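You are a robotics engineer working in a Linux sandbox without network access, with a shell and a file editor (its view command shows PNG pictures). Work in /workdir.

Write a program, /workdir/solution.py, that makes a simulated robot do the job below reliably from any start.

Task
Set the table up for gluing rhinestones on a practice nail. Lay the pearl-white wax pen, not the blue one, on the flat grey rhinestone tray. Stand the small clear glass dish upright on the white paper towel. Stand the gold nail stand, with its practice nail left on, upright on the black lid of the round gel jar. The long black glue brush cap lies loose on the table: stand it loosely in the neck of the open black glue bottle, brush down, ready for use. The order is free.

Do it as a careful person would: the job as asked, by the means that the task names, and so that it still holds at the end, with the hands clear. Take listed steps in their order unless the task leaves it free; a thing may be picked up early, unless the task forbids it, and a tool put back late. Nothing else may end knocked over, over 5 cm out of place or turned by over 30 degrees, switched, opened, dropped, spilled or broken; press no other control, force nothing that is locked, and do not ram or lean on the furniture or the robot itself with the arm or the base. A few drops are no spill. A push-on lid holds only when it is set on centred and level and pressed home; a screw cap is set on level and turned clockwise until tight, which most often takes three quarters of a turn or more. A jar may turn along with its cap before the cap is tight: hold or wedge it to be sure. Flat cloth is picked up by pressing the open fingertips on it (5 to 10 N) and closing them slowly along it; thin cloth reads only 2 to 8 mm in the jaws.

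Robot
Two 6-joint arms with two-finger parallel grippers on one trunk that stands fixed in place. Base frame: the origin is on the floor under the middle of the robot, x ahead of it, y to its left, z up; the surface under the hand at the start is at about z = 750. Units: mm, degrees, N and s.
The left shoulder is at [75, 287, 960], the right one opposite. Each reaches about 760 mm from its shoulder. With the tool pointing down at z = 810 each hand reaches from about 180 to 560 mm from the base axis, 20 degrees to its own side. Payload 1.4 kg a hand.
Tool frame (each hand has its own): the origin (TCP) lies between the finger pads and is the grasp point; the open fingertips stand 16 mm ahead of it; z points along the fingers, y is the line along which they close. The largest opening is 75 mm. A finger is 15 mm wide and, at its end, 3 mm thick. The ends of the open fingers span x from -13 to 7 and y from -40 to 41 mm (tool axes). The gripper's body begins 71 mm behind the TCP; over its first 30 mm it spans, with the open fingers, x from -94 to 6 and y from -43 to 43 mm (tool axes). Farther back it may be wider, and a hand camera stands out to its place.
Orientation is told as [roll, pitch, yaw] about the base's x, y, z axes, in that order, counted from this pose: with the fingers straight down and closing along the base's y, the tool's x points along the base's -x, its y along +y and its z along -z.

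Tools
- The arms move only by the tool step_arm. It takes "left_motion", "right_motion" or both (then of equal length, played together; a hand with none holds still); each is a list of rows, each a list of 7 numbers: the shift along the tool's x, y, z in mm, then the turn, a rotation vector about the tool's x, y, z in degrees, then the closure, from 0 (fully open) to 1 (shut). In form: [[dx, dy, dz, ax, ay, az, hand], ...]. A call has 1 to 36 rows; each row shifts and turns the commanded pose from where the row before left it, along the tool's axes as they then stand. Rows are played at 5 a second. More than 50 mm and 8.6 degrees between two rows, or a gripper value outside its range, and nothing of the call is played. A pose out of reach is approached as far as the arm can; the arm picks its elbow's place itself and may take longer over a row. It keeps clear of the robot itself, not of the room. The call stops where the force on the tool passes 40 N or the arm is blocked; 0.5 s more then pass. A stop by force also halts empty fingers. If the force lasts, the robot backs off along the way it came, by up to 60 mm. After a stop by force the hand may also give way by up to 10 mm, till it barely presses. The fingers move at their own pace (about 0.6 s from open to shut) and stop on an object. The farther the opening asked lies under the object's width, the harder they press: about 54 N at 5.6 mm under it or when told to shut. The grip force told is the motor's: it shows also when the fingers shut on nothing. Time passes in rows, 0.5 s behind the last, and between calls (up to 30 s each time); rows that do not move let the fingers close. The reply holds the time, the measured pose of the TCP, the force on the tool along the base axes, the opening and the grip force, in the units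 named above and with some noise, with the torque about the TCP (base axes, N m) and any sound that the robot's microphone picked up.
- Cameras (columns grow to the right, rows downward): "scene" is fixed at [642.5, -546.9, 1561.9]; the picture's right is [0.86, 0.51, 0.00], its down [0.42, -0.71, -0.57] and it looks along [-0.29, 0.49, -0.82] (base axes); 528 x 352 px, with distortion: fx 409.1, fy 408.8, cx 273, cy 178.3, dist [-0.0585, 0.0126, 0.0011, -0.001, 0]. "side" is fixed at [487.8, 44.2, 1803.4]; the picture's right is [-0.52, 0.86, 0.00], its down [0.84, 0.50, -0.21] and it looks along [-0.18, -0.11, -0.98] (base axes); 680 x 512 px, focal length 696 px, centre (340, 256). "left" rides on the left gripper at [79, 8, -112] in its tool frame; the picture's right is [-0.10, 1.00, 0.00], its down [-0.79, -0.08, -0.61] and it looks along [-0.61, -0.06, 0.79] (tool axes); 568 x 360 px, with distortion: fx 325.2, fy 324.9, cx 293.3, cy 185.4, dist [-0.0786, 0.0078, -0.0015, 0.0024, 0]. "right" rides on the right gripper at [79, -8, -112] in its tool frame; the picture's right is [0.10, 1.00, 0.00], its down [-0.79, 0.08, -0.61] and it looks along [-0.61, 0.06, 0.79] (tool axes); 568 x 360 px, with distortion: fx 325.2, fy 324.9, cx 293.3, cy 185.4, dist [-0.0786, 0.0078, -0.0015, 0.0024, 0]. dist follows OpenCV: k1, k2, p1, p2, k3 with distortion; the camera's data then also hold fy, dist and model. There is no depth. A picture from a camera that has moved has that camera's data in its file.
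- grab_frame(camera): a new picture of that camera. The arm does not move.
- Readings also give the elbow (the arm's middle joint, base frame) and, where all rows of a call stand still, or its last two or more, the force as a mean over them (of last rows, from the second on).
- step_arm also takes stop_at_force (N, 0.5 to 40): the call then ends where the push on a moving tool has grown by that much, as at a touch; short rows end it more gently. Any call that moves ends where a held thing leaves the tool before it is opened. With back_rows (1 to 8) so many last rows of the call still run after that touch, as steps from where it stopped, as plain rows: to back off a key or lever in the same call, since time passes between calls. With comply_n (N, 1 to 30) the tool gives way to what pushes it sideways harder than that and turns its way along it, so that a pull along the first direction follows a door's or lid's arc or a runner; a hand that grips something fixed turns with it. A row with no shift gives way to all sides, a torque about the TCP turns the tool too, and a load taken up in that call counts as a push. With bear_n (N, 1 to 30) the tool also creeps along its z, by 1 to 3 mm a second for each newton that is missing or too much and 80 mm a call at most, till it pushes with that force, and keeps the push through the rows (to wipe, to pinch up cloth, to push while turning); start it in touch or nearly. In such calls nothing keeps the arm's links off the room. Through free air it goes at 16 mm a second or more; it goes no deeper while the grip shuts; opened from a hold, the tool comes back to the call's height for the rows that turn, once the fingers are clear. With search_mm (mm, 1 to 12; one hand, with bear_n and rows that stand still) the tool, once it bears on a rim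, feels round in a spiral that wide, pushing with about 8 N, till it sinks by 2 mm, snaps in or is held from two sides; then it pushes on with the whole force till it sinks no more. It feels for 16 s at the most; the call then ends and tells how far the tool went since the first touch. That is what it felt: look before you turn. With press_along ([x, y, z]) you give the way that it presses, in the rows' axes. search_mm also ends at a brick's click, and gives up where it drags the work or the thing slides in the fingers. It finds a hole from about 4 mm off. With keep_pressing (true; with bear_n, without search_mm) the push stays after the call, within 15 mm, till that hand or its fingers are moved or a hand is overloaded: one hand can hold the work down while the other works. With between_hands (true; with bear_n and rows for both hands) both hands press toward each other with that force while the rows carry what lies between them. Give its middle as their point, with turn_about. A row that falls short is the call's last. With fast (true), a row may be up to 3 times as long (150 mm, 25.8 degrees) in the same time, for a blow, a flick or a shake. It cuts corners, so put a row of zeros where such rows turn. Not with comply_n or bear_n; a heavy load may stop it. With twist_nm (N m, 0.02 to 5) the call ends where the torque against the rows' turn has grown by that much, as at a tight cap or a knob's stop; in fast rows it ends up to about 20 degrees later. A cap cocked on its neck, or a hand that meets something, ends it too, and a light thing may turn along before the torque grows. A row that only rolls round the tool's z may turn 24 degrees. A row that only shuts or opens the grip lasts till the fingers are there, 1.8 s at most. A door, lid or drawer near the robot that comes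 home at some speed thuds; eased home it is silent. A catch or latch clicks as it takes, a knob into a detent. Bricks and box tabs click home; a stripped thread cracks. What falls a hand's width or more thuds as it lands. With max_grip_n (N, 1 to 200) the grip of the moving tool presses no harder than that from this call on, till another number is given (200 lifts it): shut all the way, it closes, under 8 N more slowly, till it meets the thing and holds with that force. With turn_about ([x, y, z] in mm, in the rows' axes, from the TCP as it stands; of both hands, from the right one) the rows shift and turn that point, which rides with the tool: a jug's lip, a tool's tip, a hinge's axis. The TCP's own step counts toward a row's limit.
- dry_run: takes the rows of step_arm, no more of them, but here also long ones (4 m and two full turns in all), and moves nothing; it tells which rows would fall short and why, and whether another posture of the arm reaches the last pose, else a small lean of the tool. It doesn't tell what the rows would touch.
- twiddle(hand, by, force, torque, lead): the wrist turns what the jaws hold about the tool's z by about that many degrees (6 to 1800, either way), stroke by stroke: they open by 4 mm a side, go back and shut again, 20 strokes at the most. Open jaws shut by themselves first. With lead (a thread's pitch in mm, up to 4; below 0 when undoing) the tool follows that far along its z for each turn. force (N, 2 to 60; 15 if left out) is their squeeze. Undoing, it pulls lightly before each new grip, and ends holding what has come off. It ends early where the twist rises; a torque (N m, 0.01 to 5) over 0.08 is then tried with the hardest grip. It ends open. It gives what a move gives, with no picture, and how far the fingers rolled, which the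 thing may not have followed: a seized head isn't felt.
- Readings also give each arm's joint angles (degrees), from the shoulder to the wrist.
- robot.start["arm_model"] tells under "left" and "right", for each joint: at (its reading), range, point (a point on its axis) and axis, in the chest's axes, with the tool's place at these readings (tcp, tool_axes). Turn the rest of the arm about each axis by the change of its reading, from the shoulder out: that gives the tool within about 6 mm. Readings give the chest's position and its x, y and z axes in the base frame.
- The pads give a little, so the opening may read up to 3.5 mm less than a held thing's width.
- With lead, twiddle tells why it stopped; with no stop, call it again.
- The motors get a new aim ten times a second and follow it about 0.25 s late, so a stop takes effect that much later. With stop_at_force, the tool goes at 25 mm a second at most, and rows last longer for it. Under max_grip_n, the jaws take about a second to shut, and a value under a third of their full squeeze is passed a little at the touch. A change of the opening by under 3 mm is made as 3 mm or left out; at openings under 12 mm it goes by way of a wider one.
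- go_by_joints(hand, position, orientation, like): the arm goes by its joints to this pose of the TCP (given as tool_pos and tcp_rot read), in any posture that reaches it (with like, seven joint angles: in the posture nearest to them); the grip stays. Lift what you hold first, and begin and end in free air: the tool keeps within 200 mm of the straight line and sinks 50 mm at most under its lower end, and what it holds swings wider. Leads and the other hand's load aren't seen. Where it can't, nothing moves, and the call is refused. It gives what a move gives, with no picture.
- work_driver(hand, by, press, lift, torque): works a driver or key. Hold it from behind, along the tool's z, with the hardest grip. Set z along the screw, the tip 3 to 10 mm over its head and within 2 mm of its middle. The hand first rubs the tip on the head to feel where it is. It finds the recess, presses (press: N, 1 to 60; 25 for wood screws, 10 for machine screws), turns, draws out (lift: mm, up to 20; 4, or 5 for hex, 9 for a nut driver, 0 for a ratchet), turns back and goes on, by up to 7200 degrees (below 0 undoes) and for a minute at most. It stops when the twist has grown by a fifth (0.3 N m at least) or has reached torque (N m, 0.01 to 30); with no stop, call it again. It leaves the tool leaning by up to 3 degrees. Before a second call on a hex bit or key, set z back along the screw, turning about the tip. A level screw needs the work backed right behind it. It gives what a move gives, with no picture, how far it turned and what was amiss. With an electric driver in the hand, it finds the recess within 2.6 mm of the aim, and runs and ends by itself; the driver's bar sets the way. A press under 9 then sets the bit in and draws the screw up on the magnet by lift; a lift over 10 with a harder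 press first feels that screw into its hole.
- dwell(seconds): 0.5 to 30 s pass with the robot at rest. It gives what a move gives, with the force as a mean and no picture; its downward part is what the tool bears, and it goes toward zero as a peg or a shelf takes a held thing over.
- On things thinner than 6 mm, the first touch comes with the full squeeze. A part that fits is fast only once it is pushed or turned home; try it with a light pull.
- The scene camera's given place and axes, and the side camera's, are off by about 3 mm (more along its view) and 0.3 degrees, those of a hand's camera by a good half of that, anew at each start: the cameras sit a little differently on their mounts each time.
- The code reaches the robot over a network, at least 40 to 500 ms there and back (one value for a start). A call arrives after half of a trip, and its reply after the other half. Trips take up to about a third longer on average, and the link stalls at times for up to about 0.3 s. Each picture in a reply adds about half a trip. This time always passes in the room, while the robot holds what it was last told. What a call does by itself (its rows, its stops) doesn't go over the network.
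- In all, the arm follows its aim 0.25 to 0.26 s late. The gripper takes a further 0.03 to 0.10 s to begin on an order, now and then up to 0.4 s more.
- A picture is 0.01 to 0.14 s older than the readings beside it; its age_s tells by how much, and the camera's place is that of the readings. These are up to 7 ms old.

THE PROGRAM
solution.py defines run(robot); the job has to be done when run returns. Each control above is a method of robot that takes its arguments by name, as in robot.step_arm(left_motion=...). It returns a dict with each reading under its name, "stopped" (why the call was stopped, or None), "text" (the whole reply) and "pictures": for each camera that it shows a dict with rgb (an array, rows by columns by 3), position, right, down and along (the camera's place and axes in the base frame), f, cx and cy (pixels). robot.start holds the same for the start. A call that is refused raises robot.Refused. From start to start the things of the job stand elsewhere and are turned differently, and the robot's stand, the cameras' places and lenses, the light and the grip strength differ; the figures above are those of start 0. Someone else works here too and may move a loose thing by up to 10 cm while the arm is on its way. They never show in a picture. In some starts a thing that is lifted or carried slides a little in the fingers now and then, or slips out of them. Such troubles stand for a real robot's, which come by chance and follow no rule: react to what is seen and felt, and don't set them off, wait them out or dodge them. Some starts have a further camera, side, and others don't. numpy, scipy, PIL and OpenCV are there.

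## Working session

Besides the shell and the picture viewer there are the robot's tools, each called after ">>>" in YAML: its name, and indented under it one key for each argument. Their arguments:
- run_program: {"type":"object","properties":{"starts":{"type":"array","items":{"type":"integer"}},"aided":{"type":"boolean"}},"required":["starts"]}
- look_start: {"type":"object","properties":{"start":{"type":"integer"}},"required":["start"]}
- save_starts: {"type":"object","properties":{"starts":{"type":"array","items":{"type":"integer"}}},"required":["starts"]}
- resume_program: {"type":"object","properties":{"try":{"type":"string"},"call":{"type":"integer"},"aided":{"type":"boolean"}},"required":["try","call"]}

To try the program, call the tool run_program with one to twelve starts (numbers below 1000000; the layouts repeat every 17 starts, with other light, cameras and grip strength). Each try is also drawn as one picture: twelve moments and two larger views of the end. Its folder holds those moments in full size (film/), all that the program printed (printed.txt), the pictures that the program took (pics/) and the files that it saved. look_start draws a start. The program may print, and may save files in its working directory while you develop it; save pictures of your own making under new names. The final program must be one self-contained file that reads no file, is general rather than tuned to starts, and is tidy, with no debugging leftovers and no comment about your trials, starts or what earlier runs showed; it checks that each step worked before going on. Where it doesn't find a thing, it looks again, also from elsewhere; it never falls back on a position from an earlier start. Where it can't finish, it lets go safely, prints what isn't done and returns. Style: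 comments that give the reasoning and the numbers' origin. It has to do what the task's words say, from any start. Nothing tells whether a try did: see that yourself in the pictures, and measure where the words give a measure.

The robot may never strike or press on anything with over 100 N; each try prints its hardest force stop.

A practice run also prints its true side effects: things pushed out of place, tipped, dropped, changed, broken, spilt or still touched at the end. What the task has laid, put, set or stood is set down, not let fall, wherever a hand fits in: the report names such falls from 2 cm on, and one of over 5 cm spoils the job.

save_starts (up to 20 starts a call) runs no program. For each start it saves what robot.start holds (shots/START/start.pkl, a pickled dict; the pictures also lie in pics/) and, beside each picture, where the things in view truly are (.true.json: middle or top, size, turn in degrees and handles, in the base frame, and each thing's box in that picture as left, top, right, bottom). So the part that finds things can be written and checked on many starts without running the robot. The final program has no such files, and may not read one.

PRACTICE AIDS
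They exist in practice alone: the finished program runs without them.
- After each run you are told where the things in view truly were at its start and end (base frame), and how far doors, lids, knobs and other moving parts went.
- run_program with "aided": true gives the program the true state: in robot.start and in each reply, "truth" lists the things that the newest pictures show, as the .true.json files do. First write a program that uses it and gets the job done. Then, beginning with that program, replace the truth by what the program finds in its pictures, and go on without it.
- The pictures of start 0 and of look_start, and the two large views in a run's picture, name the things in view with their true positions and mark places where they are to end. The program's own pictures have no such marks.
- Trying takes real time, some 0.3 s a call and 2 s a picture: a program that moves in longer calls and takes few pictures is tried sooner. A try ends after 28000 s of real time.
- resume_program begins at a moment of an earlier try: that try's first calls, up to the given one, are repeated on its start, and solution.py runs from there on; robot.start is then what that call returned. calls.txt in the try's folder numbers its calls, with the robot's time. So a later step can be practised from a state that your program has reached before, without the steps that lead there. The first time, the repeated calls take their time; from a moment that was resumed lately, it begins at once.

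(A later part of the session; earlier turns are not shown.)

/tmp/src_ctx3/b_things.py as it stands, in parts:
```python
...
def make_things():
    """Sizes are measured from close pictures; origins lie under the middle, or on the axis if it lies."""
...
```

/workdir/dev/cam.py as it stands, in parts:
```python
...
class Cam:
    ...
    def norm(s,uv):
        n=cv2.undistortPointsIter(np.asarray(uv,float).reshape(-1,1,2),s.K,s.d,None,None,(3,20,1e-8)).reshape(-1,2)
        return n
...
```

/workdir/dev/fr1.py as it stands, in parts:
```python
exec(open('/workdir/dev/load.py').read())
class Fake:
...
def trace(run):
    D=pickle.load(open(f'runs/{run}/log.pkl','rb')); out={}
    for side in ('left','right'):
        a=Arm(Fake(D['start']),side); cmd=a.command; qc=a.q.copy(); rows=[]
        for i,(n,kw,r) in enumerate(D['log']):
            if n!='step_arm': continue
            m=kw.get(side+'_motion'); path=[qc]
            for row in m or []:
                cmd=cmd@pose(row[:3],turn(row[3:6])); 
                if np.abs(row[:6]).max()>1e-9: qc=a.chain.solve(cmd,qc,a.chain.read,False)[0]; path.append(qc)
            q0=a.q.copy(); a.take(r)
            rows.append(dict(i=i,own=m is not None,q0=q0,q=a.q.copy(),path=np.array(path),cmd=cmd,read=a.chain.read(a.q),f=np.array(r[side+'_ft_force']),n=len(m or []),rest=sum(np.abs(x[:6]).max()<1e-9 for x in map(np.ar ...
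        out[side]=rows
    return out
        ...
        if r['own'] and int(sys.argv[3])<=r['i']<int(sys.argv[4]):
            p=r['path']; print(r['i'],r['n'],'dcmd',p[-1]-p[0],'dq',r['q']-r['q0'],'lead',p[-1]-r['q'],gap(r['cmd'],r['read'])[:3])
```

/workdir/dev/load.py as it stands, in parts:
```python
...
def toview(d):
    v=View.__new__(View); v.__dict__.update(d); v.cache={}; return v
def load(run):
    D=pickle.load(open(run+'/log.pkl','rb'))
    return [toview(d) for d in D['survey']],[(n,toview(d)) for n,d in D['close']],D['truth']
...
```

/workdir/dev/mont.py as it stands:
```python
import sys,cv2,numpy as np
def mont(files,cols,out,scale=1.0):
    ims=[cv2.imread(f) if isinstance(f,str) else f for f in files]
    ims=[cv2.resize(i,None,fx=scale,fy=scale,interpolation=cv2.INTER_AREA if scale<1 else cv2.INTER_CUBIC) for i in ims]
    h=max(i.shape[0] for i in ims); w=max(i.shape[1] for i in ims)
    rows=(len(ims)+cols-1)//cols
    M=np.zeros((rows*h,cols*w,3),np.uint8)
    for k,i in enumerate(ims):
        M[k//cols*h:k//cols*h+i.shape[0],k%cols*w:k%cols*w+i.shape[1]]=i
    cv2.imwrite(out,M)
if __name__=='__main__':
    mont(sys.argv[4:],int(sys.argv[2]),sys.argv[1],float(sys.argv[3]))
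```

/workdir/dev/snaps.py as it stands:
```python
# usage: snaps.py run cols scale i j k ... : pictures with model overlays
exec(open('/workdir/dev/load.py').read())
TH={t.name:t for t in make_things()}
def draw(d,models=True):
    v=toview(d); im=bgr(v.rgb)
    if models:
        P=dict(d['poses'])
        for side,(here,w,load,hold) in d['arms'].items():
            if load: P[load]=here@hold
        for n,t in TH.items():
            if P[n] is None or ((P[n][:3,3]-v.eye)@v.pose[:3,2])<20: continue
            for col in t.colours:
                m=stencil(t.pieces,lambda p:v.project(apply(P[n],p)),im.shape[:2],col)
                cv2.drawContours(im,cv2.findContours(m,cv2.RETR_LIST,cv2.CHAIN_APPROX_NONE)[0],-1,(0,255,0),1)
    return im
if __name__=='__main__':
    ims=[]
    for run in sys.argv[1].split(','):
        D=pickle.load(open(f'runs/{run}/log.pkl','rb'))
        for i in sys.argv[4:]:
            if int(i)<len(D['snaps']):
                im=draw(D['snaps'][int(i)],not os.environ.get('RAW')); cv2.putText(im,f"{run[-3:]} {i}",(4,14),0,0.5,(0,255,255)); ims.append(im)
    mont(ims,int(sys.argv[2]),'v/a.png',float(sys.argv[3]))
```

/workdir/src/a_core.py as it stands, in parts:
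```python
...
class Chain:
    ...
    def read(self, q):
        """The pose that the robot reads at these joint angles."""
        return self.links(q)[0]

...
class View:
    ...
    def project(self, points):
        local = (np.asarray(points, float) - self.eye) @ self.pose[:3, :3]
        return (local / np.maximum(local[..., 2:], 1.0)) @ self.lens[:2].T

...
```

>>> run_program:
  starts: [17,18,22,28]
  aided: true

```text
start 17: the program ran to its end; ended at 341 s after 152 calls; force stops 0; side effects: glue bottle/cap is still touched; picture: runs/011_start17/film.png
truly, at the start (base frame, mm): pearl wax pen middle [299.0, -76.0, 755.0], turned -68.0 degrees; rhinestone tray middle [399.0, 86.0, 754.0], turned -100.0 degrees; dappen dish middle [353.0, 312.0, 764.0], turned -31.0 degrees; paper towel middle [519.0, 111.0, 751.0], its own corners [[556.0, 181.0, 750.0], [556.0, 181.0, 751.0], [591.0, 77.0, 751.0], [591.0, 77.0, 750.0]], 53% lying open; gold nail stand middle [450.0, -370.0, 768.0], turned 90.0 degrees; gel jar lid middle [496.0, -234.0, 789.0], turned 90.0 degrees; glue brush cap middle [418.0, -70.0, 759.0], turned 90.0 degrees; nail glue bottle middle [497.0, -60.0, 778.0], turned 126.0 degrees; primer brush cap middle [383.0, -275.0, 787.0], turned 98.0 degrees; nail drill handpiece middle [315.0, 197.0, 766.0], turned 90.0 degrees; handpiece cradle middle [315.0, 200.0, 761.0], turned 90.0 degrees; primer bottle middle [383.0, -275.0, 774.0], turned 98.0 degrees; cotton swab middle [336.0, -279.0, 752.0], turned -168.0 degrees; liner brush middle [424.0, -219.0, 755.0], turned 23.0 degrees; sanding band middle [315.0, 281.0, 766.0], turned to -0.0 degrees (shut 0.0, open 360.0); blue wax pen middle [383.0, -294.0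, 756.0], turned -173.0 degrees
truly, at the end (base frame, mm): pearl wax pen middle [299.0, -76.0, 755.0], turned -68.0 degrees; rhinestone tray middle [399.0, 86.0, 754.0], turned -100.0 degrees; dappen dish middle [353.0, 312.0, 764.0], turned -31.0 degrees; paper towel middle [519.0, 111.0, 751.0], its own corners [[556.0, 181.0, 750.0], [556.0, 181.0, 751.0], [591.0, 77.0, 751.0], [591.0, 77.0, 750.0]], 53% lying open; gold nail stand middle [450.0, -370.0, 768.0], turned 90.0 degrees; gel jar lid middle [496.0, -234.0, 789.0], turned 90.0 degrees; glue brush cap middle [497.0, -62.0, 860.0], turned 129.0 degrees; nail glue bottle middle [497.0, -60.0, 778.0], turned 126.0 degrees; quilted arm rest middle [642.0, -134.0, 772.0]; builder gel jar middle [496.0, -234.0, 770.0], turned 90.0 degrees; liner brush middle [424.0, -219.0, 755.0], turned 23.0 degrees; nail drill handpiece middle [315.0, 197.0, 766.0], turned 90.0 degrees; handpiece cradle middle [315.0, 200.0, 761.0], turned 90.0 degrees; primer brush cap middle [383.0, -275.0, 787.0], turned 98.0 degrees; primer bottle middle [383.0, -275.0, 774.0], turned 98.0 degrees; cotton swab middle [478.0, 242.0, 752.0], turned 104.0 degrees
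truly, parts that move: sanding band turns from 0 (shut) to 360 (open) degrees: -0 at the start, -0 to -0 on the way, -0 at the end; direction slider slides from 0 (shut) to 14 (open) mm: 0 at the start, 0 to 0 on the way, 0 at the end; drill power switch turns from -13 (shut) to 13 (open) degrees: -13 at the start, -13 to -13 on the way, -13 at the end; speed dial turns from 0 (shut) to 270 (open) degrees: 0 at the start, 0 to 0 on the way, 0 at the end
real 481 cpu 100 calls 152

start 18: the program ran to its end; ended at 299 s after 150 calls; force stops 0; side effects: glue bottle/cap is still touched; picture: runs/011_start18/film.png
truly, at the start (base frame, mm): pearl wax pen middle [238.0, 8.0, 755.0], turned -101.0 degrees; rhinestone tray middle [339.0, 161.0, 754.0], turned -92.0 degrees; dappen dish middle [375.0, 293.0, 764.0], turned -48.0 degrees; paper towel middle [469.0, 160.0, 751.0], its own corners [[506.0, 231.0, 750.0], [506.0, 231.0, 751.0], [541.0, 127.0, 751.0], [541.0, 127.0, 750.0]], 53% lying open; gold nail stand middle [400.0, -320.0, 768.0], turned 90.0 degrees; gel jar lid middle [446.0, -184.0, 789.0], turned 90.0 degrees; glue brush cap middle [368.0, -20.0, 759.0], turned 90.0 degrees; nail glue bottle middle [428.0, -69.0, 778.0], turned 18.0 degrees; primer brush cap middle [333.0, -225.0, 787.0], turned 98.0 degrees; primer bottle middle [333.0, -225.0, 774.0], turned 98.0 degrees; liner brush middle [374.0, -169.0, 755.0], turned 23.0 degrees; cotton swab middle [286.0, -229.0, 752.0], turned -168.0 degrees; blue wax pen middle [333.0, -244.0, 756.0], turned -173.0 degrees; nail drill handpiece middle [265.0, 247.0, 766.0], turned 90.0 degrees; builder gel jar middle [446.0, -184.0, 770.0], turned 90.0 degrees; handpiece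 cradle middle [265.0, 250.0, 761.0], turned 90.0 degrees
truly, at the end (base frame, mm): pearl wax pen middle [238.0, 8.0, 755.0], turned -101.0 degrees; rhinestone tray middle [339.0, 161.0, 754.0], turned -92.0 degrees; dappen dish middle [375.0, 293.0, 764.0], turned -48.0 degrees; paper towel middle [469.0, 160.0, 751.0], its own corners [[506.0, 231.0, 750.0], [506.0, 231.0, 751.0], [541.0, 127.0, 751.0], [541.0, 127.0, 750.0]], 53% lying open; gold nail stand middle [400.0, -320.0, 768.0], turned 90.0 degrees; gel jar lid middle [446.0, -184.0, 789.0], turned 90.0 degrees; glue brush cap middle [428.0, -69.0, 863.0], turned 51.0 degrees; nail glue bottle middle [428.0, -69.0, 778.0], turned 18.0 degrees; primer brush cap middle [333.0, -225.0, 787.0], turned 98.0 degrees; liner brush middle [374.0, -169.0, 755.0], turned 23.0 degrees; primer bottle middle [333.0, -225.0, 774.0], turned 98.0 degrees; cotton swab middle [286.0, -229.0, 752.0], turned -168.0 degrees; builder gel jar middle [446.0, -184.0, 770.0], turned 90.0 degrees; blue wax pen middle [333.0, -244.0, 756.0], turned -173.0 degrees; quilted arm rest middle [592.0, -84.0, 772.0]; coiled cord middle [205.0, -139.0, 678.0]
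truly, parts that move: sanding band turns from 0 (shut) to 360 (open) degrees: -0 at the start, -0 to -0 on the way, -0 at the end; direction slider slides from 0 (shut) to 14 (open) mm: 0 at the start, 0 to 0 on the way, 0 at the end; drill power switch turns from -13 (shut) to 13 (open) degrees: -13 at the start, -13 to -13 on the way, -13 at the end; speed dial turns from 0 (shut) to 270 (open) degrees: 0 at the start, 0 to 0 on the way, 0 at the end
real 451 cpu 98 calls 150

start 22: the program ran to its end; ended at 318 s after 149 calls; force stops 0; side effects: glue bottle/cap is still touched; picture: runs/011_start22/film.png
truly, at the start (base frame, mm): pearl wax pen middle [476.0, 117.0, 755.0], turned 168.0 degrees; rhinestone tray middle [430.0, 220.0, 754.0], turned 90.0 degrees; dappen dish middle [447.0, 313.0, 764.0], turned -17.0 degrees; paper towel middle [569.0, 210.0, 751.0], its own corners [[606.0, 281.0, 750.0], [606.0, 281.0, 751.0], [641.0, 177.0, 751.0], [641.0, 177.0, 750.0]], 53% lying open; gold nail stand middle [500.0, -270.0, 768.0], turned 90.0 degrees; gel jar lid middle [546.0, -134.0, 789.0], turned 90.0 degrees; glue brush cap middle [467.0, 30.0, 759.0], turned 90.0 degrees; nail glue bottle middle [387.0, 2.0, 778.0], turned -88.0 degrees; nail drill handpiece middle [365.0, 297.0, 766.0], turned 90.0 degrees; primer brush cap middle [433.0, -175.0, 787.0], turned 98.0 degrees; handpiece cradle middle [365.0, 300.0, 761.0], turned 90.0 degrees; cotton swab middle [386.0, -179.0, 752.0], turned -168.0 degrees; primer bottle middle [433.0, -175.0, 774.0], turned 98.0 degrees; liner brush middle [474.0, -119.0, 755.0], turned 23.0 degrees; blue wax pen middle [433.0, -194.0, 756.0], turned -173.0 degrees; coiled cord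 middle [305.0, -89.0, 678.0]
truly, at the end (base frame, mm): pearl wax pen middle [476.0, 117.0, 755.0], turned 168.0 degrees; rhinestone tray middle [430.0, 220.0, 754.0], turned 90.0 degrees; dappen dish middle [447.0, 313.0, 764.0], turned -17.0 degrees; paper towel middle [569.0, 210.0, 751.0], its own corners [[606.0, 281.0, 750.0], [606.0, 281.0, 751.0], [641.0, 177.0, 751.0], [641.0, 177.0, 750.0]], 53% lying open; gold nail stand middle [500.0, -270.0, 768.0], turned 90.0 degrees; gel jar lid middle [546.0, -134.0, 789.0], turned 90.0 degrees; glue brush cap middle [390.0, 1.0, 862.0], turned 124.0 degrees; nail glue bottle middle [387.0, 2.0, 778.0], turned -88.0 degrees; liner brush middle [474.0, -119.0, 755.0], turned 23.0 degrees; primer brush cap middle [433.0, -175.0, 787.0], turned 98.0 degrees; primer bottle middle [433.0, -175.0, 774.0], turned 98.0 degrees; cotton swab middle [386.0, -179.0, 752.0], turned -168.0 degrees; blue wax pen middle [433.0, -194.0, 756.0], turned -173.0 degrees; coiled cord middle [305.0, -89.0, 678.0]; builder gel jar middle [546.0, -134.0, 770.0], turned 90.0 degrees; large clear rhinestone middle [439.0, 193.0, 755.0], turned 127.0 degrees
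truly, parts that move: sanding band turns from 0 (shut) to 360 (open) degrees: -0 at the start, -0 to -0 on the way, -0 at the end; direction slider slides from 0 (shut) to 14 (open) mm: 0 at the start, 0 to 0 on the way, 0 at the end; drill power switch turns from -13 (shut) to 13 (open) degrees: -13 at the start, -13 to -13 on the way, -13 at the end; speed dial turns from 0 (shut) to 270 (open) degrees: 0 at the start, 0 to 0 on the way, 0 at the end
real 459 cpu 97 calls 149

start 28: the program ran to its end; ended at 349 s after 143 calls; force stops 0; side effects: glue bottle/cap is still touched; picture: runs/011_start28/film.png
truly, at the start (base frame, mm): pearl wax pen middle [385.0, -17.0, 755.0], turned 8.0 degrees; rhinestone tray middle [448.0, 139.0, 754.0], turned 106.0 degrees; dappen dish middle [471.0, 227.0, 764.0], turned 87.0 degrees; paper towel middle [569.0, 111.0, 751.0], its own corners [[606.0, 181.0, 750.0], [606.0, 181.0, 751.0], [641.0, 77.0, 751.0], [641.0, 77.0, 750.0]], 53% lying open; gold nail stand middle [500.0, -370.0, 768.0], turned 90.0 degrees; gel jar lid middle [546.0, -234.0, 789.0], turned 90.0 degrees; glue brush cap middle [468.0, -70.0, 759.0], turned 90.0 degrees; nail glue bottle middle [511.0, -141.0, 778.0], turned -145.0 degrees; primer brush cap middle [433.0, -275.0, 787.0], turned 98.0 degrees; cotton swab middle [386.0, -279.0, 752.0], turned -168.0 degrees; primer bottle middle [433.0, -275.0, 774.0], turned 98.0 degrees; liner brush middle [474.0, -219.0, 755.0], turned 23.0 degrees; nail drill handpiece middle [365.0, 197.0, 766.0], turned 90.0 degrees; blue wax pen middle [433.0, -294.0, 756.0], turned -173.0 degrees; handpiece cradle middle [365.0, 200.0, 761.0], turned 90.0 degrees; coiled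 cord middle [305.0, -189.0, 678.0]
truly, at the end (base frame, mm): pearl wax pen middle [385.0, -17.0, 755.0], turned 8.0 degrees; rhinestone tray middle [448.0, 139.0, 754.0], turned 106.0 degrees; dappen dish middle [471.0, 227.0, 764.0], turned 87.0 degrees; paper towel middle [569.0, 111.0, 751.0], its own corners [[606.0, 181.0, 750.0], [606.0, 181.0, 751.0], [641.0, 77.0, 751.0], [641.0, 77.0, 750.0]], 53% lying open; gold nail stand middle [500.0, -370.0, 768.0], turned 90.0 degrees; gel jar lid middle [546.0, -234.0, 789.0], turned 90.0 degrees; glue brush cap middle [512.0, -142.0, 860.0], turned 139.0 degrees; nail glue bottle middle [511.0, -141.0, 778.0], turned -145.0 degrees; builder gel jar middle [546.0, -234.0, 770.0], turned 90.0 degrees; liner brush middle [474.0, -219.0, 755.0], turned 23.0 degrees; primer brush cap middle [433.0, -275.0, 787.0], turned 98.0 degrees; primer bottle middle [433.0, -275.0, 774.0], turned 98.0 degrees; blue wax pen middle [433.0, -294.0, 756.0], turned -173.0 degrees; quilted arm rest middle [692.0, -134.0, 772.0]; cotton swab middle [386.0, -279.0, 752.0], turned -168.0 degrees; practice nail middle [500.0, -370.0, 786.0], turned 90.0 degrees
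truly, parts that move: sanding band turns from 0 (shut) to 360 (open) degrees: -0 at the start, -0 to -0 on the way, -0 at the end; direction slider slides from 0 (shut) to 14 (open) mm: 0 at the start, 0 to 0 on the way, 0 at the end; drill power switch turns from -13 (shut) to 13 (open) degrees: -13 at the start, -13 to -13 on the way, -13 at the end; clamp lamp switch turns from -13 (shut) to 13 (open) degrees: 13 at the start, 13 to 13 on the way, 13 at the end; speed dial turns from 0 (shut) to 270 (open) degrees: 0 at the start, 0 to 0 on the way, 0 at the end
real 495 cpu 104 calls 143
```

```bash
cd /workdir && tail -n +9 runs/011_start17/notes.txt; for r in 18 22 28; do tail -n +9 runs/011_start$r/notes.txt | grep -v '  land'; done; RAW=1 python dev/snaps.py 011_start17,011_start18,011_start22,011_start28 3 0.85 11 12 14
```

```text
[44|0] plan cap 3.83 left [-1.3 16.0  0.0] [120.0  -0.0 180.0]
[51|1] confirm cap True [-0.7  0.5  0.0  0.0  0.0  0.6] 0.72
[54|2] confirm cap True [ 0.5 -0.0  0.0  0.0  0.0  0.4] 0.68
[56|2]    land 5.85 [-1.4  1.5 -5.8  0.4  0.4  0.1]
[57|2]    land 2.32 [-0.3  0.5 -2.3  0.2  0.1  0.1]
[58|2]    land 0.53 [-0.7  0.3 -0.5  0.3  0.2  0.1]
[59|2]    land 0.53 [-0.5  0.5 -0.5  0.3  0.2  0.2]
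[60|2]    land 0.33 [-0.5  0.5 -0.3  0.3  0.2  0.1]
[60|2] landed 0.33 [ 0.5 -0.5  0.3 -0.3 -0.2 -0.1]
[64|3] confirm cap True [ 0.3  0.1  0.0  0.0  0.0  0.0] 0.69
[67|3] width 17.10
[74|4]    land 18.11 [ -0.5   1.4 -18.1   0.2  -0.0  -0.1]
[75|4]    land 15.24 [  0.3   0.4 -15.2   0.1  -0.0   0.1]
[76|4]    land 12.44 [  0.6  -0.2 -12.4   0.1  -0.0   0.1]
[77|4]    land 9.31 [ 0.3 -0.2 -9.3  0.2  0.0 -0.0]
[78|4]    land 7.84 [-1.1  1.2 -7.8  0.3  0.2  0.1]
[79|4]    land 5.94 [-1.0  1.0 -5.9  0.3  0.3  0.1]
[80|4]    land 4.19 [ 0.4 -0.3 -4.2  0.1  0.1  0.1]
[81|4]    land 1.85 [ 0.8 -0.9 -1.9 -0.1 -0.1  0.2]
[82|4]    land 0.79 [-1.6  1.0 -0.8  0.4  0.2 -0.2]
[83|4]    land -2.24 [ 0.6  0.1  2.2  0.1  0.1 -0.1]
[84|4]    land -2.34 [ 0.5 -0.0  2.3  0.1  0.1 -0.1]
[85|4]    land -2.64 [-0.2 -0.6  2.6  0.2  0.0 -0.1]
[85|4] set down -2.64 [ 0.2  0.6 -2.6 -0.2 -0.0  0.1]
[89|4] opened [-5.4 -2.5 -1.4 -0.7  1.2 -0.1]
[96|7] confirm cap True [-3.2 -1.5  0.0  0.0  0.0  0.2] 0.77
[101|7] holder right 30
[108|8] confirm cap True [-0.2  0.2  0.0  0.0  0.0 -0.3] 0.66
[111|9] confirm cap True [-0.0  0.2  0.0  0.0  0.0  0.1] 0.69
[113|9]    land 3.79 [ 0.7  0.3 -3.8  0.0 -0.1 -0.1]
[114|9]    land 1.85 [ 1.3  0.1 -1.9  0.0 -0.4 -0.0]
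[115|9]    land 1.64 [ 0.9  0.2 -1.6  0.0 -0.4  0.1]
[116|9]    land 1.46 [ 0.8 -0.2 -1.5  0.1 -0.5  0.0]
[116|9] landed 1.46 [-0.8  0.2  1.5 -0.1  0.5 -0.0]
[120|10] confirm cap True [ 0.1  0.1  0.0  0.0  0.0  0.2] 0.59
[123|10] width 17.70
[133|11] hover [ 0.5  0.4  0.4  0.2 -0.2  0.0]
[135|12] lookout -90 4.27 [-90.0  40.0  -0.0] 230.00 29.30
[143|14] lookout -30 4.95 [-45.0  40.0  -0.0] 275.00 30.00
[44|0] plan cap 4.45 right [-1.1 24.0  0.0] [-140.0   -0.0 -180.0]
[51|1] confirm cap True [-0.4  0.1  0.0  0.0  0.0  0.7] 0.72
[54|2] confirm cap True [ 0.8  0.1  0.0  0.0  0.0  0.2] 0.72
[61|2] landed -0.11 [-0.7 -0.6 -0.1  0.0  0.1  0.1]
[65|3] confirm cap True [ 0.1  0.0  0.0  0.0  0.0 -0.1] 0.70
[68|3] width 17.40
[84|4] set down -0.48 [ 0.2 -0.4 -0.5  0.1 -0.0  0.2]
[88|4] opened [ 0.9 -0.4  0.6  0.0 -0.2  0.0]
[95|7] confirm cap True [-1.6  0.5  0.0  0.0  0.0 -1.0] 0.70
[100|7] holder left -45
[107|8] confirm cap True [-0.0 -0.2  0.0  0.0  0.0 -0.4] 0.63
[110|9] confirm cap True [ 0.3  0.1  0.0  0.0  0.0 -0.2] 0.64
[115|9] landed -1.54 [-1.5  0.5 -1.5  0.4  0.7 -0.0]
[119|10] confirm cap True [ 1.3  1.2  0.0  0.0  0.0  0.3] 0.34
[122|10] width 17.60
[131|11] hover [-0.0  0.3 -1.3 -0.0 -0.3 -0.1]
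[133|12] lookout 75 4.16 [ 75.0  40.0   0.0] 230.00 29.55
[141|14] lookout 15 4.95 [30.0 40.0 -0.0] 275.00 30.00
[44|0] plan cap 3.23 left [-1.4  8.0  0.0] [120.0  -0.0 180.0]
[51|1] confirm cap True [-0.8 -0.2  0.0  0.0  0.0  0.4] 0.78
[54|2] confirm cap True [-0.1  0.0  0.0  0.0  0.0 -0.1] 0.76
[60|2] landed -2.98 [ 1.2 -0.9 -3.0 -0.3 -0.4 -0.0]
[64|3] confirm cap True [-0.0 -0.0  0.0  0.0  0.0  0.1] 0.72
[67|3] width 17.20
[82|4] set down 0.00 [-1.7  0.7  0.0  0.3  0.4  0.1]
[86|4] opened [-2.2  1.1  0.5  0.5  0.5  0.1]
[93|7] confirm cap True [ 1.6 -0.3  0.0  0.0  0.0 -0.3] 0.80
[98|7] holder right 45
[105|8] confirm cap True [-0.1  0.3  0.0  0.0  0.0 -0.2] 0.69
[108|9] confirm cap True [-0.0 -0.0  0.0  0.0  0.0 -0.1] 0.71
[112|9] landed 3.96 [-0.5 -0.4  4.0  0.2  0.5 -0.2]
[116|10] confirm cap True [ 0.2 -0.1  0.0  0.0  0.0  0.3] 0.61
[119|10] width 17.50
[130|11] hover [-0.2  0.1  0.2  0.0 -0.1 -0.1]
[132|12] lookout -75 4.02 [-75.0  40.0  -0.0] 230.00 30.00
[140|14] lookout -15 4.98 [-30.0  40.0   0.0] 275.00 30.00
[44|0] plan cap 4.00 right [-1.4  8.0  0.0] [-100.0   -0.0  180.0]
[51|1] confirm cap True [-0.6  0.1  0.0  0.0  0.0 -0.1] 0.73
[54|2] confirm cap True [-0.1 -0.1  0.0  0.0  0.0  0.1] 0.74
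[58|2] landed 3.85 [ 1.8  1.5  3.9  0.3 -0.4  0.1]
[62|3] confirm cap True [ 0.0  0.1  0.0  0.0  0.0  0.3] 0.74
[65|3] width 17.20
[80|4] set down -1.04 [ 1.4  0.9 -1.0  0.1 -0.3  0.1]
[84|4] opened [ 1.8  1.8 -0.1  0.1 -0.4  0.3]
[91|7] confirm cap True [ 1.0 -2.6  0.0  0.0  0.0 -0.6] 0.58
[91|7] holder right 15
[98|8] confirm cap True [ 0.2  0.3  0.0  0.0  0.0 -0.1] 0.59
[101|9] confirm cap True [ 0.3  0.6  0.0  0.0  0.0 -0.2] 0.55
[106|9] landed 1.35 [ 1.0  0.6  1.3 -0.2  0.2 -0.0]
[110|10] confirm cap True [ 0.6  3.1  0.0  0.0  0.0 -0.1] 0.19
[113|10] width 17.60
[124|11] hover [ 0.6  0.2  1.4  0.1 -0.3 -0.1]
[126|12] lookout -105 4.87 [-90.0  40.0  -0.0] 250.00 30.00
[134|14] lookout -45 4.99 [-60.0  40.0   0.0] 275.00 30.00
```

View /workdir/v/a.png

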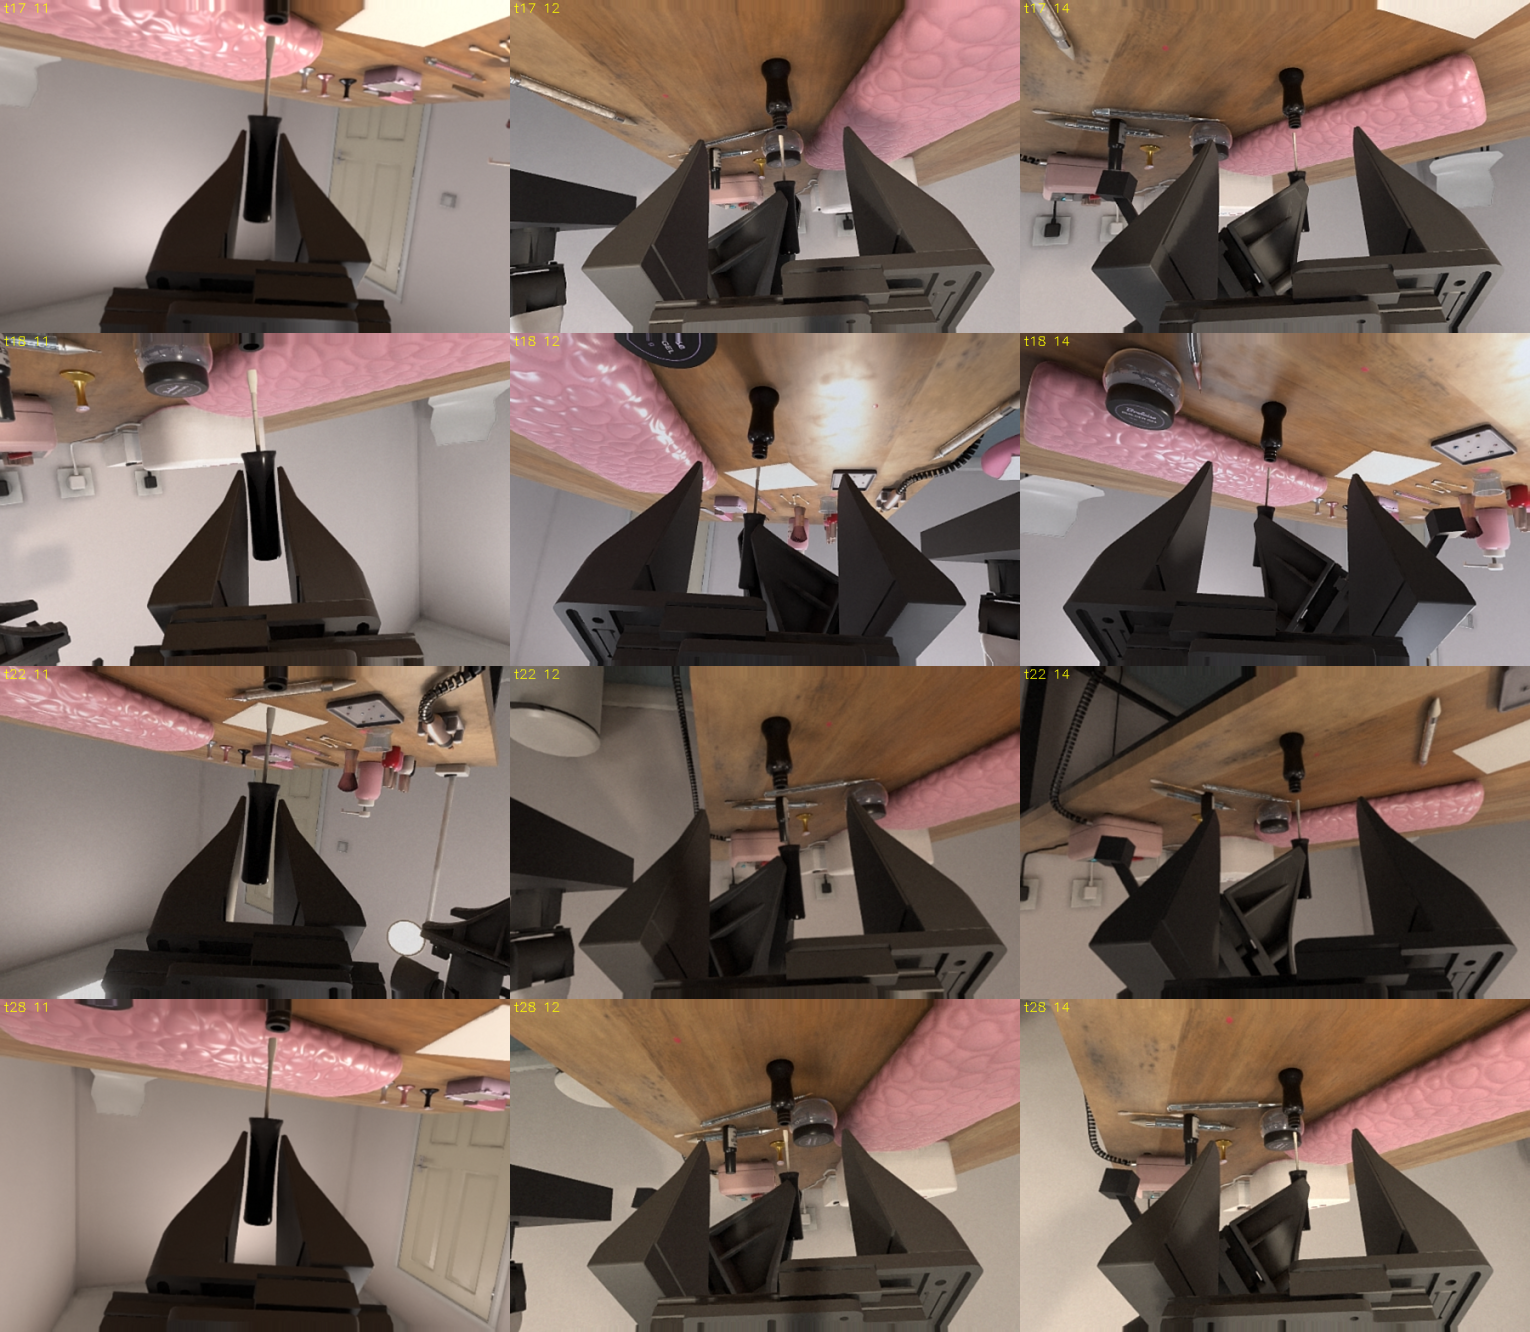

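```bash
cd /workdir && cat > dev/v8.py <<'EOF'
exec(open('/workdir/dev/load.py').read())
TH={t.name:t for t in make_things()}
ims=[]
for run in sys.argv[1].split(','):
    D=pickle.load(open(f'runs/{run}/log.pkl','rb'))
    for i in map(int,sys.argv[2:]):
        d=D['snaps'][i]; v=toview(d); neck=d['poses']['bottle'][:3,3]+[0,0,80]
        sc=v.lens[0,0]/np.linalg.norm(neck-v.eye); zoom=4.2/sc; lo=v.project(neck)-np.array([125,250])/zoom
        im=cv2.warpAffine(v.rgb,np.array([[zoom,0,-lo[0]*zoom],[0,zoom,-lo[1]*zoom]]),(250,560),flags=cv2.INTER_CUBIC)[...,::-1].copy()
        im=(255*(im/255.)**0.75).astype('u1')
        cv2.putText(im,f"{run[-3:]} {i} {v.located}",(4,14),0,0.5,(0,255,255)); ims.append(im)
mont(ims,6,'v/a.png')
EOF
python dev/v8.py 011_start17,011_start18,011_start22,011_start28 11 12 14; grep land runs/011_start22/notes.txt | tail -5;  grep land runs/011_start28/notes.txt | head -5; python dev/fr1.py 011_start17 left 78 92; python dev/fr1.py 011_start22 right 106 121; python dev/fr1.py 011_start28 right 52 67
```

```text
[82|4]    land 0.00 [ 1.7 -0.7 -0.0 -0.3 -0.4 -0.1]
[110|9]    land 4.55 [ 0.7  0.1 -4.5 -0.2 -0.2  0.1]
[111|9]    land 4.16 [ 0.6  0.1 -4.2 -0.1 -0.3  0.1]
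[112|9]    land 3.96 [ 0.5  0.4 -4.0 -0.2 -0.5  0.2]
[112|9] landed 3.96 [-0.5 -0.4  4.0  0.2  0.5 -0.2]
[56|2]    land 5.33 [ 1.1  1.0 -5.3  0.3 -0.1 -0.1]
[57|2]    land 4.21 [ 0.1  0.6 -4.2  0.0 -0.0 -0.0]
[58|2]    land 3.85 [-1.8 -1.5 -3.9 -0.3  0.4 -0.1]
[58|2] landed 3.85 [ 1.8  1.5  3.9  0.3 -0.4  0.1]
[72|4]    land 17.02 [ -1.1  -1.2 -17.0  -0.2   0.3   0.1]Traceback (most recent call last):
  File "/workdir/dev/fr1.py", line 19, in <module>
    T=trace(sys.argv[1])
  File "/workdir/dev/fr1.py", line 7, in trace
    a=Arm(Fake(D['start']),side); cmd=a.command; qc=a.q.copy(); rows=[]
                                      ^^^^^^^^^
AttributeError: 'Arm' object has no attribute 'command'
Traceback (most recent call last):
  File "/workdir/dev/fr1.py", line 19, in <module>
    T=trace(sys.argv[1])
  File "/workdir/dev/fr1.py", line 7, in trace
    a=Arm(Fake(D['start']),side); cmd=a.command; qc=a.q.copy(); rows=[]
                                      ^^^^^^^^^
AttributeError: 'Arm' object has no attribute 'command'
Traceback (most recent call last):
  File "/workdir/dev/fr1.py", line 19, in <module>
    T=trace(sys.argv[1])
  File "/workdir/dev/fr1.py", line 7, in trace
    a=Arm(Fake(D['start']),side); cmd=a.command; qc=a.q.copy(); rows=[]
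                                      ^^^^^^^^^
AttributeError: 'Arm' object has no attribute 'command'
```

View /workdir/v/a.png

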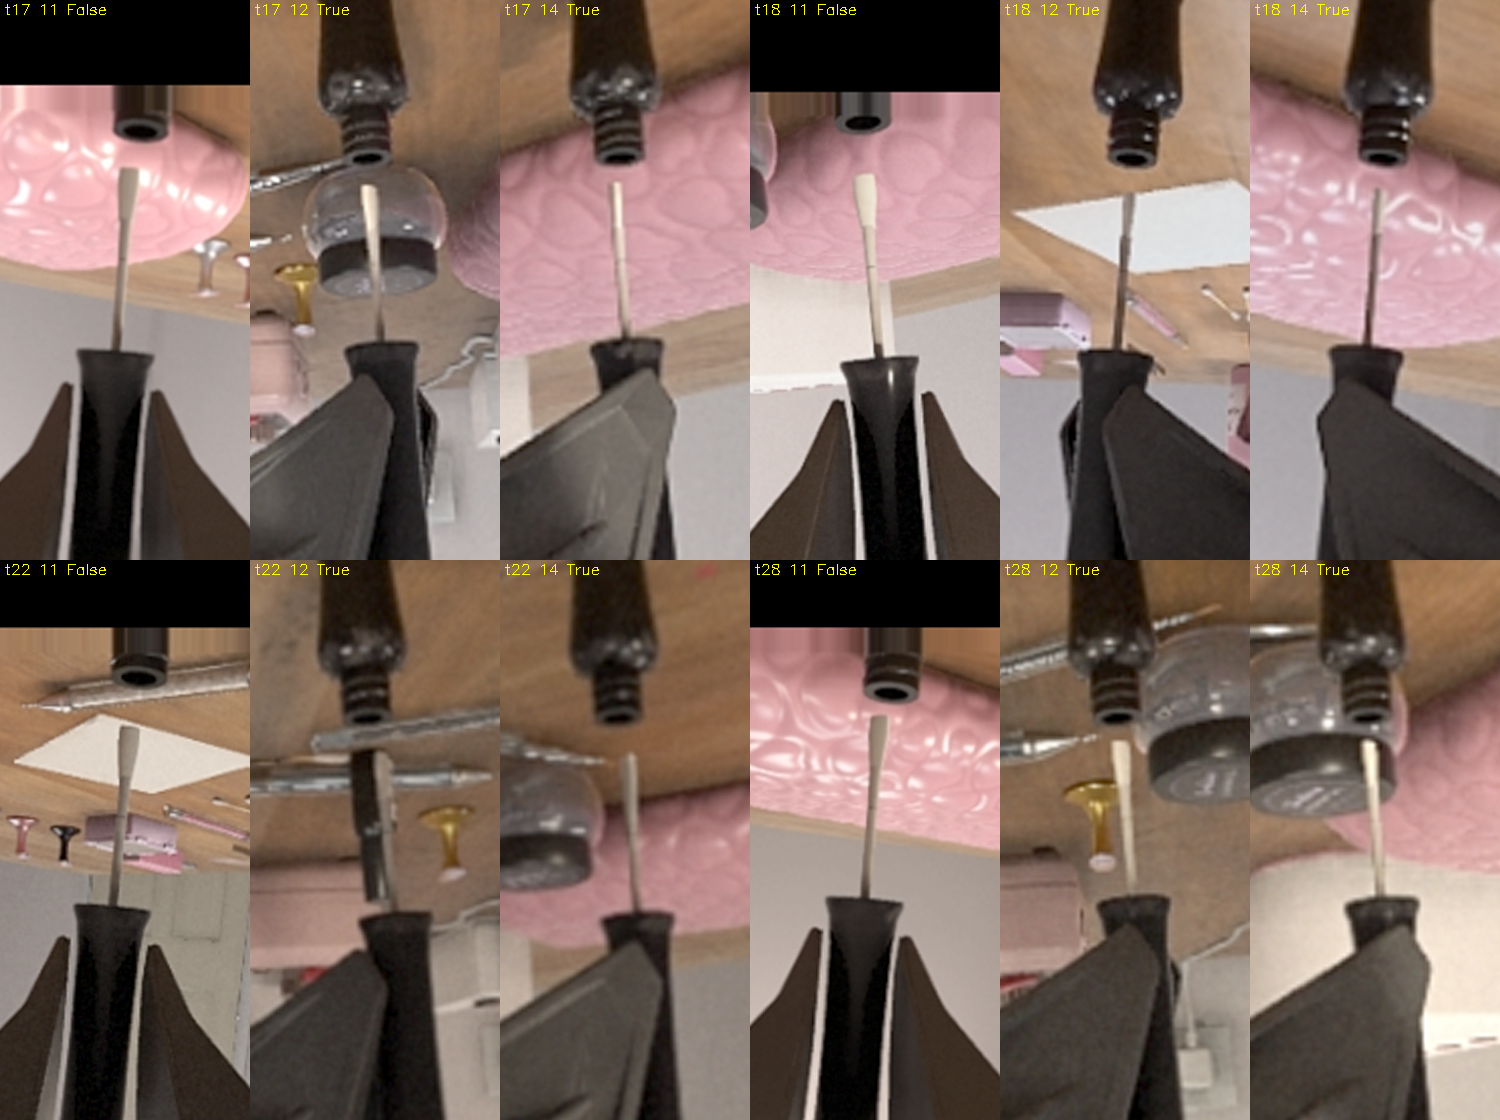

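```bash
cd /workdir && sed -i 's/cmd=a.command;/cmd=a.chain.read(a.q);/' dev/fr1.py && sed -i "s/gap(r\['cmd'\],r\['read'\])\[:3\])/gap(r['cmd'],r['read'])[:3],'z',round(r['read'][2,3],1),'F',r['f'])/" dev/fr1.py; python dev/fr1.py 011_start17 left 78 92; echo; python dev/fr1.py 011_start22 right 106 121; echo; python dev/fr1.py 011_start28 right 52 67
```

```text
78 4 dcmd [ 0.02  0.07  0.79 -0.34  0.04  0.11] dq [ 0.02  0.08  0.29 -0.41  0.10  0.03] lead [ 0.02  0.62  0.43 -0.21  0.13  0.08] [-2.39  2.73 -7.14] z 776.6 F [-0.30  1.80  0.30]
79 4 dcmd [ 0.01  0.11  0.27 -0.36  0.00  0.10] dq [ 0.01 -0.08  0.56 -0.27 -0.04 -0.01] lead [ 0.02  0.81  0.14 -0.30  0.18  0.19] [-1.41  1.75 -7.38] z 774.8 F [ 0.20  0.30  0.40]
80 3 dcmd [-0.01  0.28 -0.26 -0.18  0.04  0.04] dq [-0.02  0.37 -0.18  0.12 -0.02 -0.04] lead [ 0.03  0.72  0.06 -0.60  0.24  0.28] [ 0.03  0.33 -6.13] z 772.4 F [-2.50  2.90  1.30]
81 3 dcmd [ 0.03  0.29 -0.32 -0.25  0.02  0.04] dq [-0.08  0.21 -0.13 -0.72  0.00  0.26] lead [ 0.13  0.80 -0.14 -0.13  0.25  0.06] [-1.26  0.59 -6.13] z 771.5 F [-0.90  0.10  2.10]
82 4 dcmd [ 0.11  0.08  0.85 -0.44  0.02 -0.03] dq [ 0.15  0.04  0.64 -0.39  0.09  0.03] lead [ 0.10  0.84  0.07 -0.18  0.18 -0.00] [-1.97  1.57 -7.35] z 768.4 F [ 1.20 -0.50  1.70]
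83 3 dcmd [-0.09  0.28 -0.21 -0.25 -0.03 -0.16] dq [-0.02  0.01  0.01 -0.01 -0.00 -0.02] lead [ 0.02  1.11 -0.15 -0.41  0.15 -0.14] [-0.51  1.06 -8.52] z 768.3 F [-3.90  3.70  2.20]
84 3 dcmd [-0.06  0.28 -0.22 -0.18 -0.03 -0.10] dq [-0.14  0.07 -0.06  0.02 -0.11 -0.04] lead [ 0.09  1.31 -0.30 -0.62  0.23 -0.20] [-0.04  0.05 -9.51] z 768.0 F [-4.40  4.50  2.60]
85 2 dcmd [-0.09 -1.31  0.30  0.62 -0.23  0.20] dq [ 0.02 -0.05 -0.03  0.07  0.00  0.02] lead [-0.02  0.05  0.03 -0.07 -0.00 -0.02] [ 0.10  0.10 -0.50] z 768.5 F [ 2.90 -2.50  0.30]
86 3 dcmd [ 0.00  0.00  0.00  0.00  0.00  0.00] dq [ 0.00 -0.11  0.15 -0.05 -0.38  0.09] lead [-0.02  0.15 -0.12 -0.03  0.38 -0.11] [ 1.20  0.70 -0.80] z 768.8 F [ 2.40 -3.50 -0.30]
87 2 dcmd [ 0.02 -0.15  0.12  0.03 -0.38  0.11] dq [ 0.03 -0.01 -0.01  0.01  0.01  0.03] lead [-0.03  0.01  0.01 -0.01 -0.01 -0.03] [ 0.20  0.20 -0.10] z 768.9 F [ 2.20 -2.70  0.40]
88 3 dcmd [ 0.00  0.00  0.00  0.00  0.00  0.00] dq [ 0.21  0.12 -0.33  0.62 -0.83  0.26] lead [-0.25 -0.11  0.33 -0.63  0.82 -0.29] [ 4.30  2.40 -0.50] z 769.3 F [-1.00 -0.80  0.50]
89 2 dcmd [ 0.00  0.00  0.00  0.00  0.00  0.00] dq [ 0.00  0.00  0.00  0.00  0.00  0.00] lead [-0.25 -0.11  0.33 -0.63  0.82 -0.29] [ 4.30  2.40 -0.50] z 769.3 F [ 0.60 -0.70  0.80]
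91 12 dcmd [ -0.97 -11.15   2.94   8.75  -0.78  -0.93] dq [ -0.97 -10.12   2.83   8.08  -0.00  -1.09] lead [-0.24 -1.14  0.43  0.03  0.05 -0.13] [ 1.61  1.54  7.13] z 836.8 F [ 3.00 -3.80 -0.80]

106 2 dcmd [ 0.00  0.00  0.00  0.00  0.00  0.00] dq [-0.00  0.01  0.00 -0.01 -0.00 -0.00] lead [ 0.06  0.82 -0.24 -0.07 -0.43  0.20] [-1.59  0.78 -4.95] z 788.0 F [-5.00 -3.20  2.00]
108 6 dcmd [ 1.57  1.01  1.64 -3.52 -0.20  1.93] dq [ 1.53  1.07  0.88 -3.00 -0.04  1.77] lead [ 0.09  0.76  0.52 -0.58 -0.59  0.36] [-3.57  0.42 -7.30] z 775.2 F [-2.40 -1.40  1.80]
109 3 dcmd [-0.16  0.25 -0.05 -0.25 -0.03  0.02] dq [-0.14  0.53  0.59 -1.16 -0.40  0.24] lead [ 0.07  0.48 -0.13  0.33 -0.22  0.14] [-2.41 -0.04 -3.04] z 769.1 F [ 7.70  1.90  0.20]
110 3 dcmd [ 0.02  0.50 -0.39 -0.54  0.23 -0.08] dq [-0.00  0.24 -0.39  0.32 -0.00 -0.00] lead [ 0.09  0.75 -0.13 -0.53  0.01  0.06] [-0.54  0.56 -5.80] z 768.7 F [-0.30 -0.30  1.80]
111 3 dcmd [ 0.02  0.26 -0.27 -0.23  0.23 -0.08] dq [-0.06  0.09 -0.09  0.09 -0.10 -0.01] lead [ 0.17  0.91 -0.31 -0.85  0.35 -0.01] [ 0.49  1.08 -7.21] z 768.5 F [-6.80 -3.40  3.50]
112 2 dcmd [-0.17 -0.91  0.31  0.85 -0.35  0.01] dq [ 0.01 -0.05 -0.08  0.06  0.00 -0.05] lead [-0.01  0.05  0.08 -0.06 -0.00  0.05] [-0.20 -0.20 -0.70] z 769.2 F [ 3.30  1.00 -0.40]
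113 3 dcmd [ 0.00  0.00  0.00  0.00  0.00  0.00] dq [-0.07 -0.07  0.14 -0.09 -0.00  0.04] lead [ 0.06  0.11 -0.06  0.03 -0.00  0.01] [-0.50  0.30 -0.70] z 769.2 F [-0.70 -0.30  0.70]
114 2 dcmd [ 0.00  0.00  0.00  0.00  0.00  0.00] dq [ 0.05  0.04 -0.09  0.07  0.00 -0.06] lead [ 0.01  0.07  0.03 -0.05 -0.00  0.07] [-0.20 -0.00 -0.70] z 769.2 F [ 0.20  0.20  0.40]
116 2 dcmd [ 0.02  0.34 -1.03  0.76  0.14 -0.01] dq [ 0.04 -0.03 -0.20  0.20 -0.00  0.05] lead [-0.01  0.44 -0.80  0.51  0.14  0.01] [ 0.83 -0.03 -0.70] z 770.3 F [-3.90 -2.00 -0.10]
117 3 dcmd [ 0.00  0.00  0.00  0.00  0.00  0.00] dq [ 0.06  0.05 -0.99  0.68  0.00  0.01] lead [-0.07  0.39  0.19 -0.17  0.14 -0.01] [-0.87 -1.53 -4.40] z 774.0 F [-4.20 -0.80  1.40]
118 4 dcmd [ 0.00  0.00  0.00  0.00  0.00  0.00] dq [-0.00 -0.11  0.29 -0.13 -0.10  0.05] lead [-0.07  0.50 -0.10 -0.04  0.24 -0.06] [-0.27 -1.43 -4.30] z 773.9 F [-5.90 -4.50  1.30]
119 2 dcmd [ 0.00  0.00  0.00  0.00  0.00  0.00] dq [-0.06 -0.04  0.07 -0.11  0.10 -0.01] lead [-0.01  0.53 -0.17  0.08  0.14 -0.05] [-0.87 -0.93 -4.10] z 773.7 F [ 5.80  1.60  0.90]

52 2 dcmd [ 0.00  0.00  0.00  0.00  0.00  0.00] dq [ 0.00  0.01  0.01 -0.02  0.00  0.00] lead [-0.04  0.67  0.35 -0.66  0.36  0.11] [-0.27 -1.68 -6.86] z 801.1 F [-2.40 -0.50  1.20]
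54 6 dcmd [-0.52  2.34  0.22 -2.61 -0.73 -0.66] dq [-0.42  2.05  0.71 -3.13 -0.05 -0.17] lead [-0.14  0.96 -0.13 -0.14 -0.32 -0.38] [-1.29 -1.32 -7.12] z 782.4 F [-2.70 -0.50  1.30]
55 4 dcmd [ 0.14  0.31 -0.30 -0.33 -0.04 -0.02] dq [ 0.08  0.63 -0.06 -0.33 -0.00 -0.27] lead [-0.09  0.64 -0.37 -0.14 -0.36 -0.13] [ 0.53  0.53 -3.44] z 777.6 F [-5.00 -3.40  0.10]
56 4 dcmd [ 0.00  0.33 -0.07 -0.43 -0.04  0.11] dq [-0.09  0.15 -0.00 -0.38 -0.21 -0.02] lead [ 0.01  0.82 -0.44 -0.19 -0.19 -0.01] [ 0.36  0.88 -4.65] z 776.6 F [-3.60 -1.50  1.30]
57 3 dcmd [ 0.09  0.22  0.27 -0.39  0.02  0.13] dq [ 0.09  0.17 -0.25 -0.41 -0.04  0.03] lead [ 0.01  0.87  0.08 -0.17 -0.13  0.09] [-2.50 -0.80 -7.40] z 776.5 F [-0.20  0.00  1.40]
58 2 dcmd [-0.01 -0.87 -0.08  0.17  0.13 -0.09] dq [ 0.07 -0.07  0.48 -0.14  0.07  0.01] lead [-0.07  0.07 -0.48  0.14 -0.07 -0.01] [ 2.00  0.60  1.50] z 775.0 F [ 2.40  1.50 -0.70]
59 3 dcmd [ 0.00  0.00  0.00  0.00  0.00  0.00] dq [ 0.00  0.00  0.00  0.00  0.00  0.00] lead [-0.07  0.07 -0.48  0.14 -0.07 -0.01] [ 2.00  0.60  1.50] z 775.0 F [ 1.70  1.50 -0.40]
60 2 dcmd [ 0.00  0.00  0.00  0.00  0.00  0.00] dq [ 0.00  0.00  0.00  0.00  0.00  0.00] lead [-0.07  0.07 -0.48  0.14 -0.07 -0.01] [ 2.00  0.60  1.50] z 775.0 F [ 2.90  0.70  0.00]
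62 2 dcmd [ 0.09 -0.15  0.58 -0.18  0.14  0.09] dq [ 0.05 -0.01  0.08 -0.02  0.10  0.05] lead [-0.03 -0.07  0.02 -0.02 -0.03  0.02] [ 0.29 -0.02  0.54] z 774.7 F [ 3.10  1.10 -0.40]
63 3 dcmd [ 0.00  0.00  0.00  0.00  0.00  0.00] dq [ 0.02  0.06  0.08  0.07 -0.03 -0.05] lead [-0.05 -0.14 -0.06 -0.10 -0.00  0.07] [ 1.29  0.28  1.44] z 773.8 F [ 0.60  0.10  0.50]
64 4 dcmd [ 0.00  0.00  0.00  0.00  0.00  0.00] dq [-0.02 -0.04  0.07 -0.07 -0.09 -0.02] lead [-0.03 -0.09 -0.13 -0.02  0.09  0.10] [ 1.29  0.18  1.34] z 773.9 F [-0.90 -0.20 -0.10]
65 3 dcmd [ 0.04 -1.67 -0.99  2.23  0.00  0.04] dq [-0.04 -0.69 -0.58  1.76  0.05  0.02] lead [ 0.04 -1.08 -0.54  0.45  0.04  0.11] [  3.80   2.46  11.08] z 781.4 F [ 1.00 -0.10 -3.10]
66 36 dcmd [ -0.33 -18.02  33.38 -15.78  -7.40 -52.18] dq [ -0.24 -17.85  32.10 -14.97  -7.01 -51.77] lead [-0.04 -1.25  0.73 -0.36 -0.35 -0.31] [ 0.11  0.68  5.42] z 784.0 F [ 2.90  2.00 -0.20]
```

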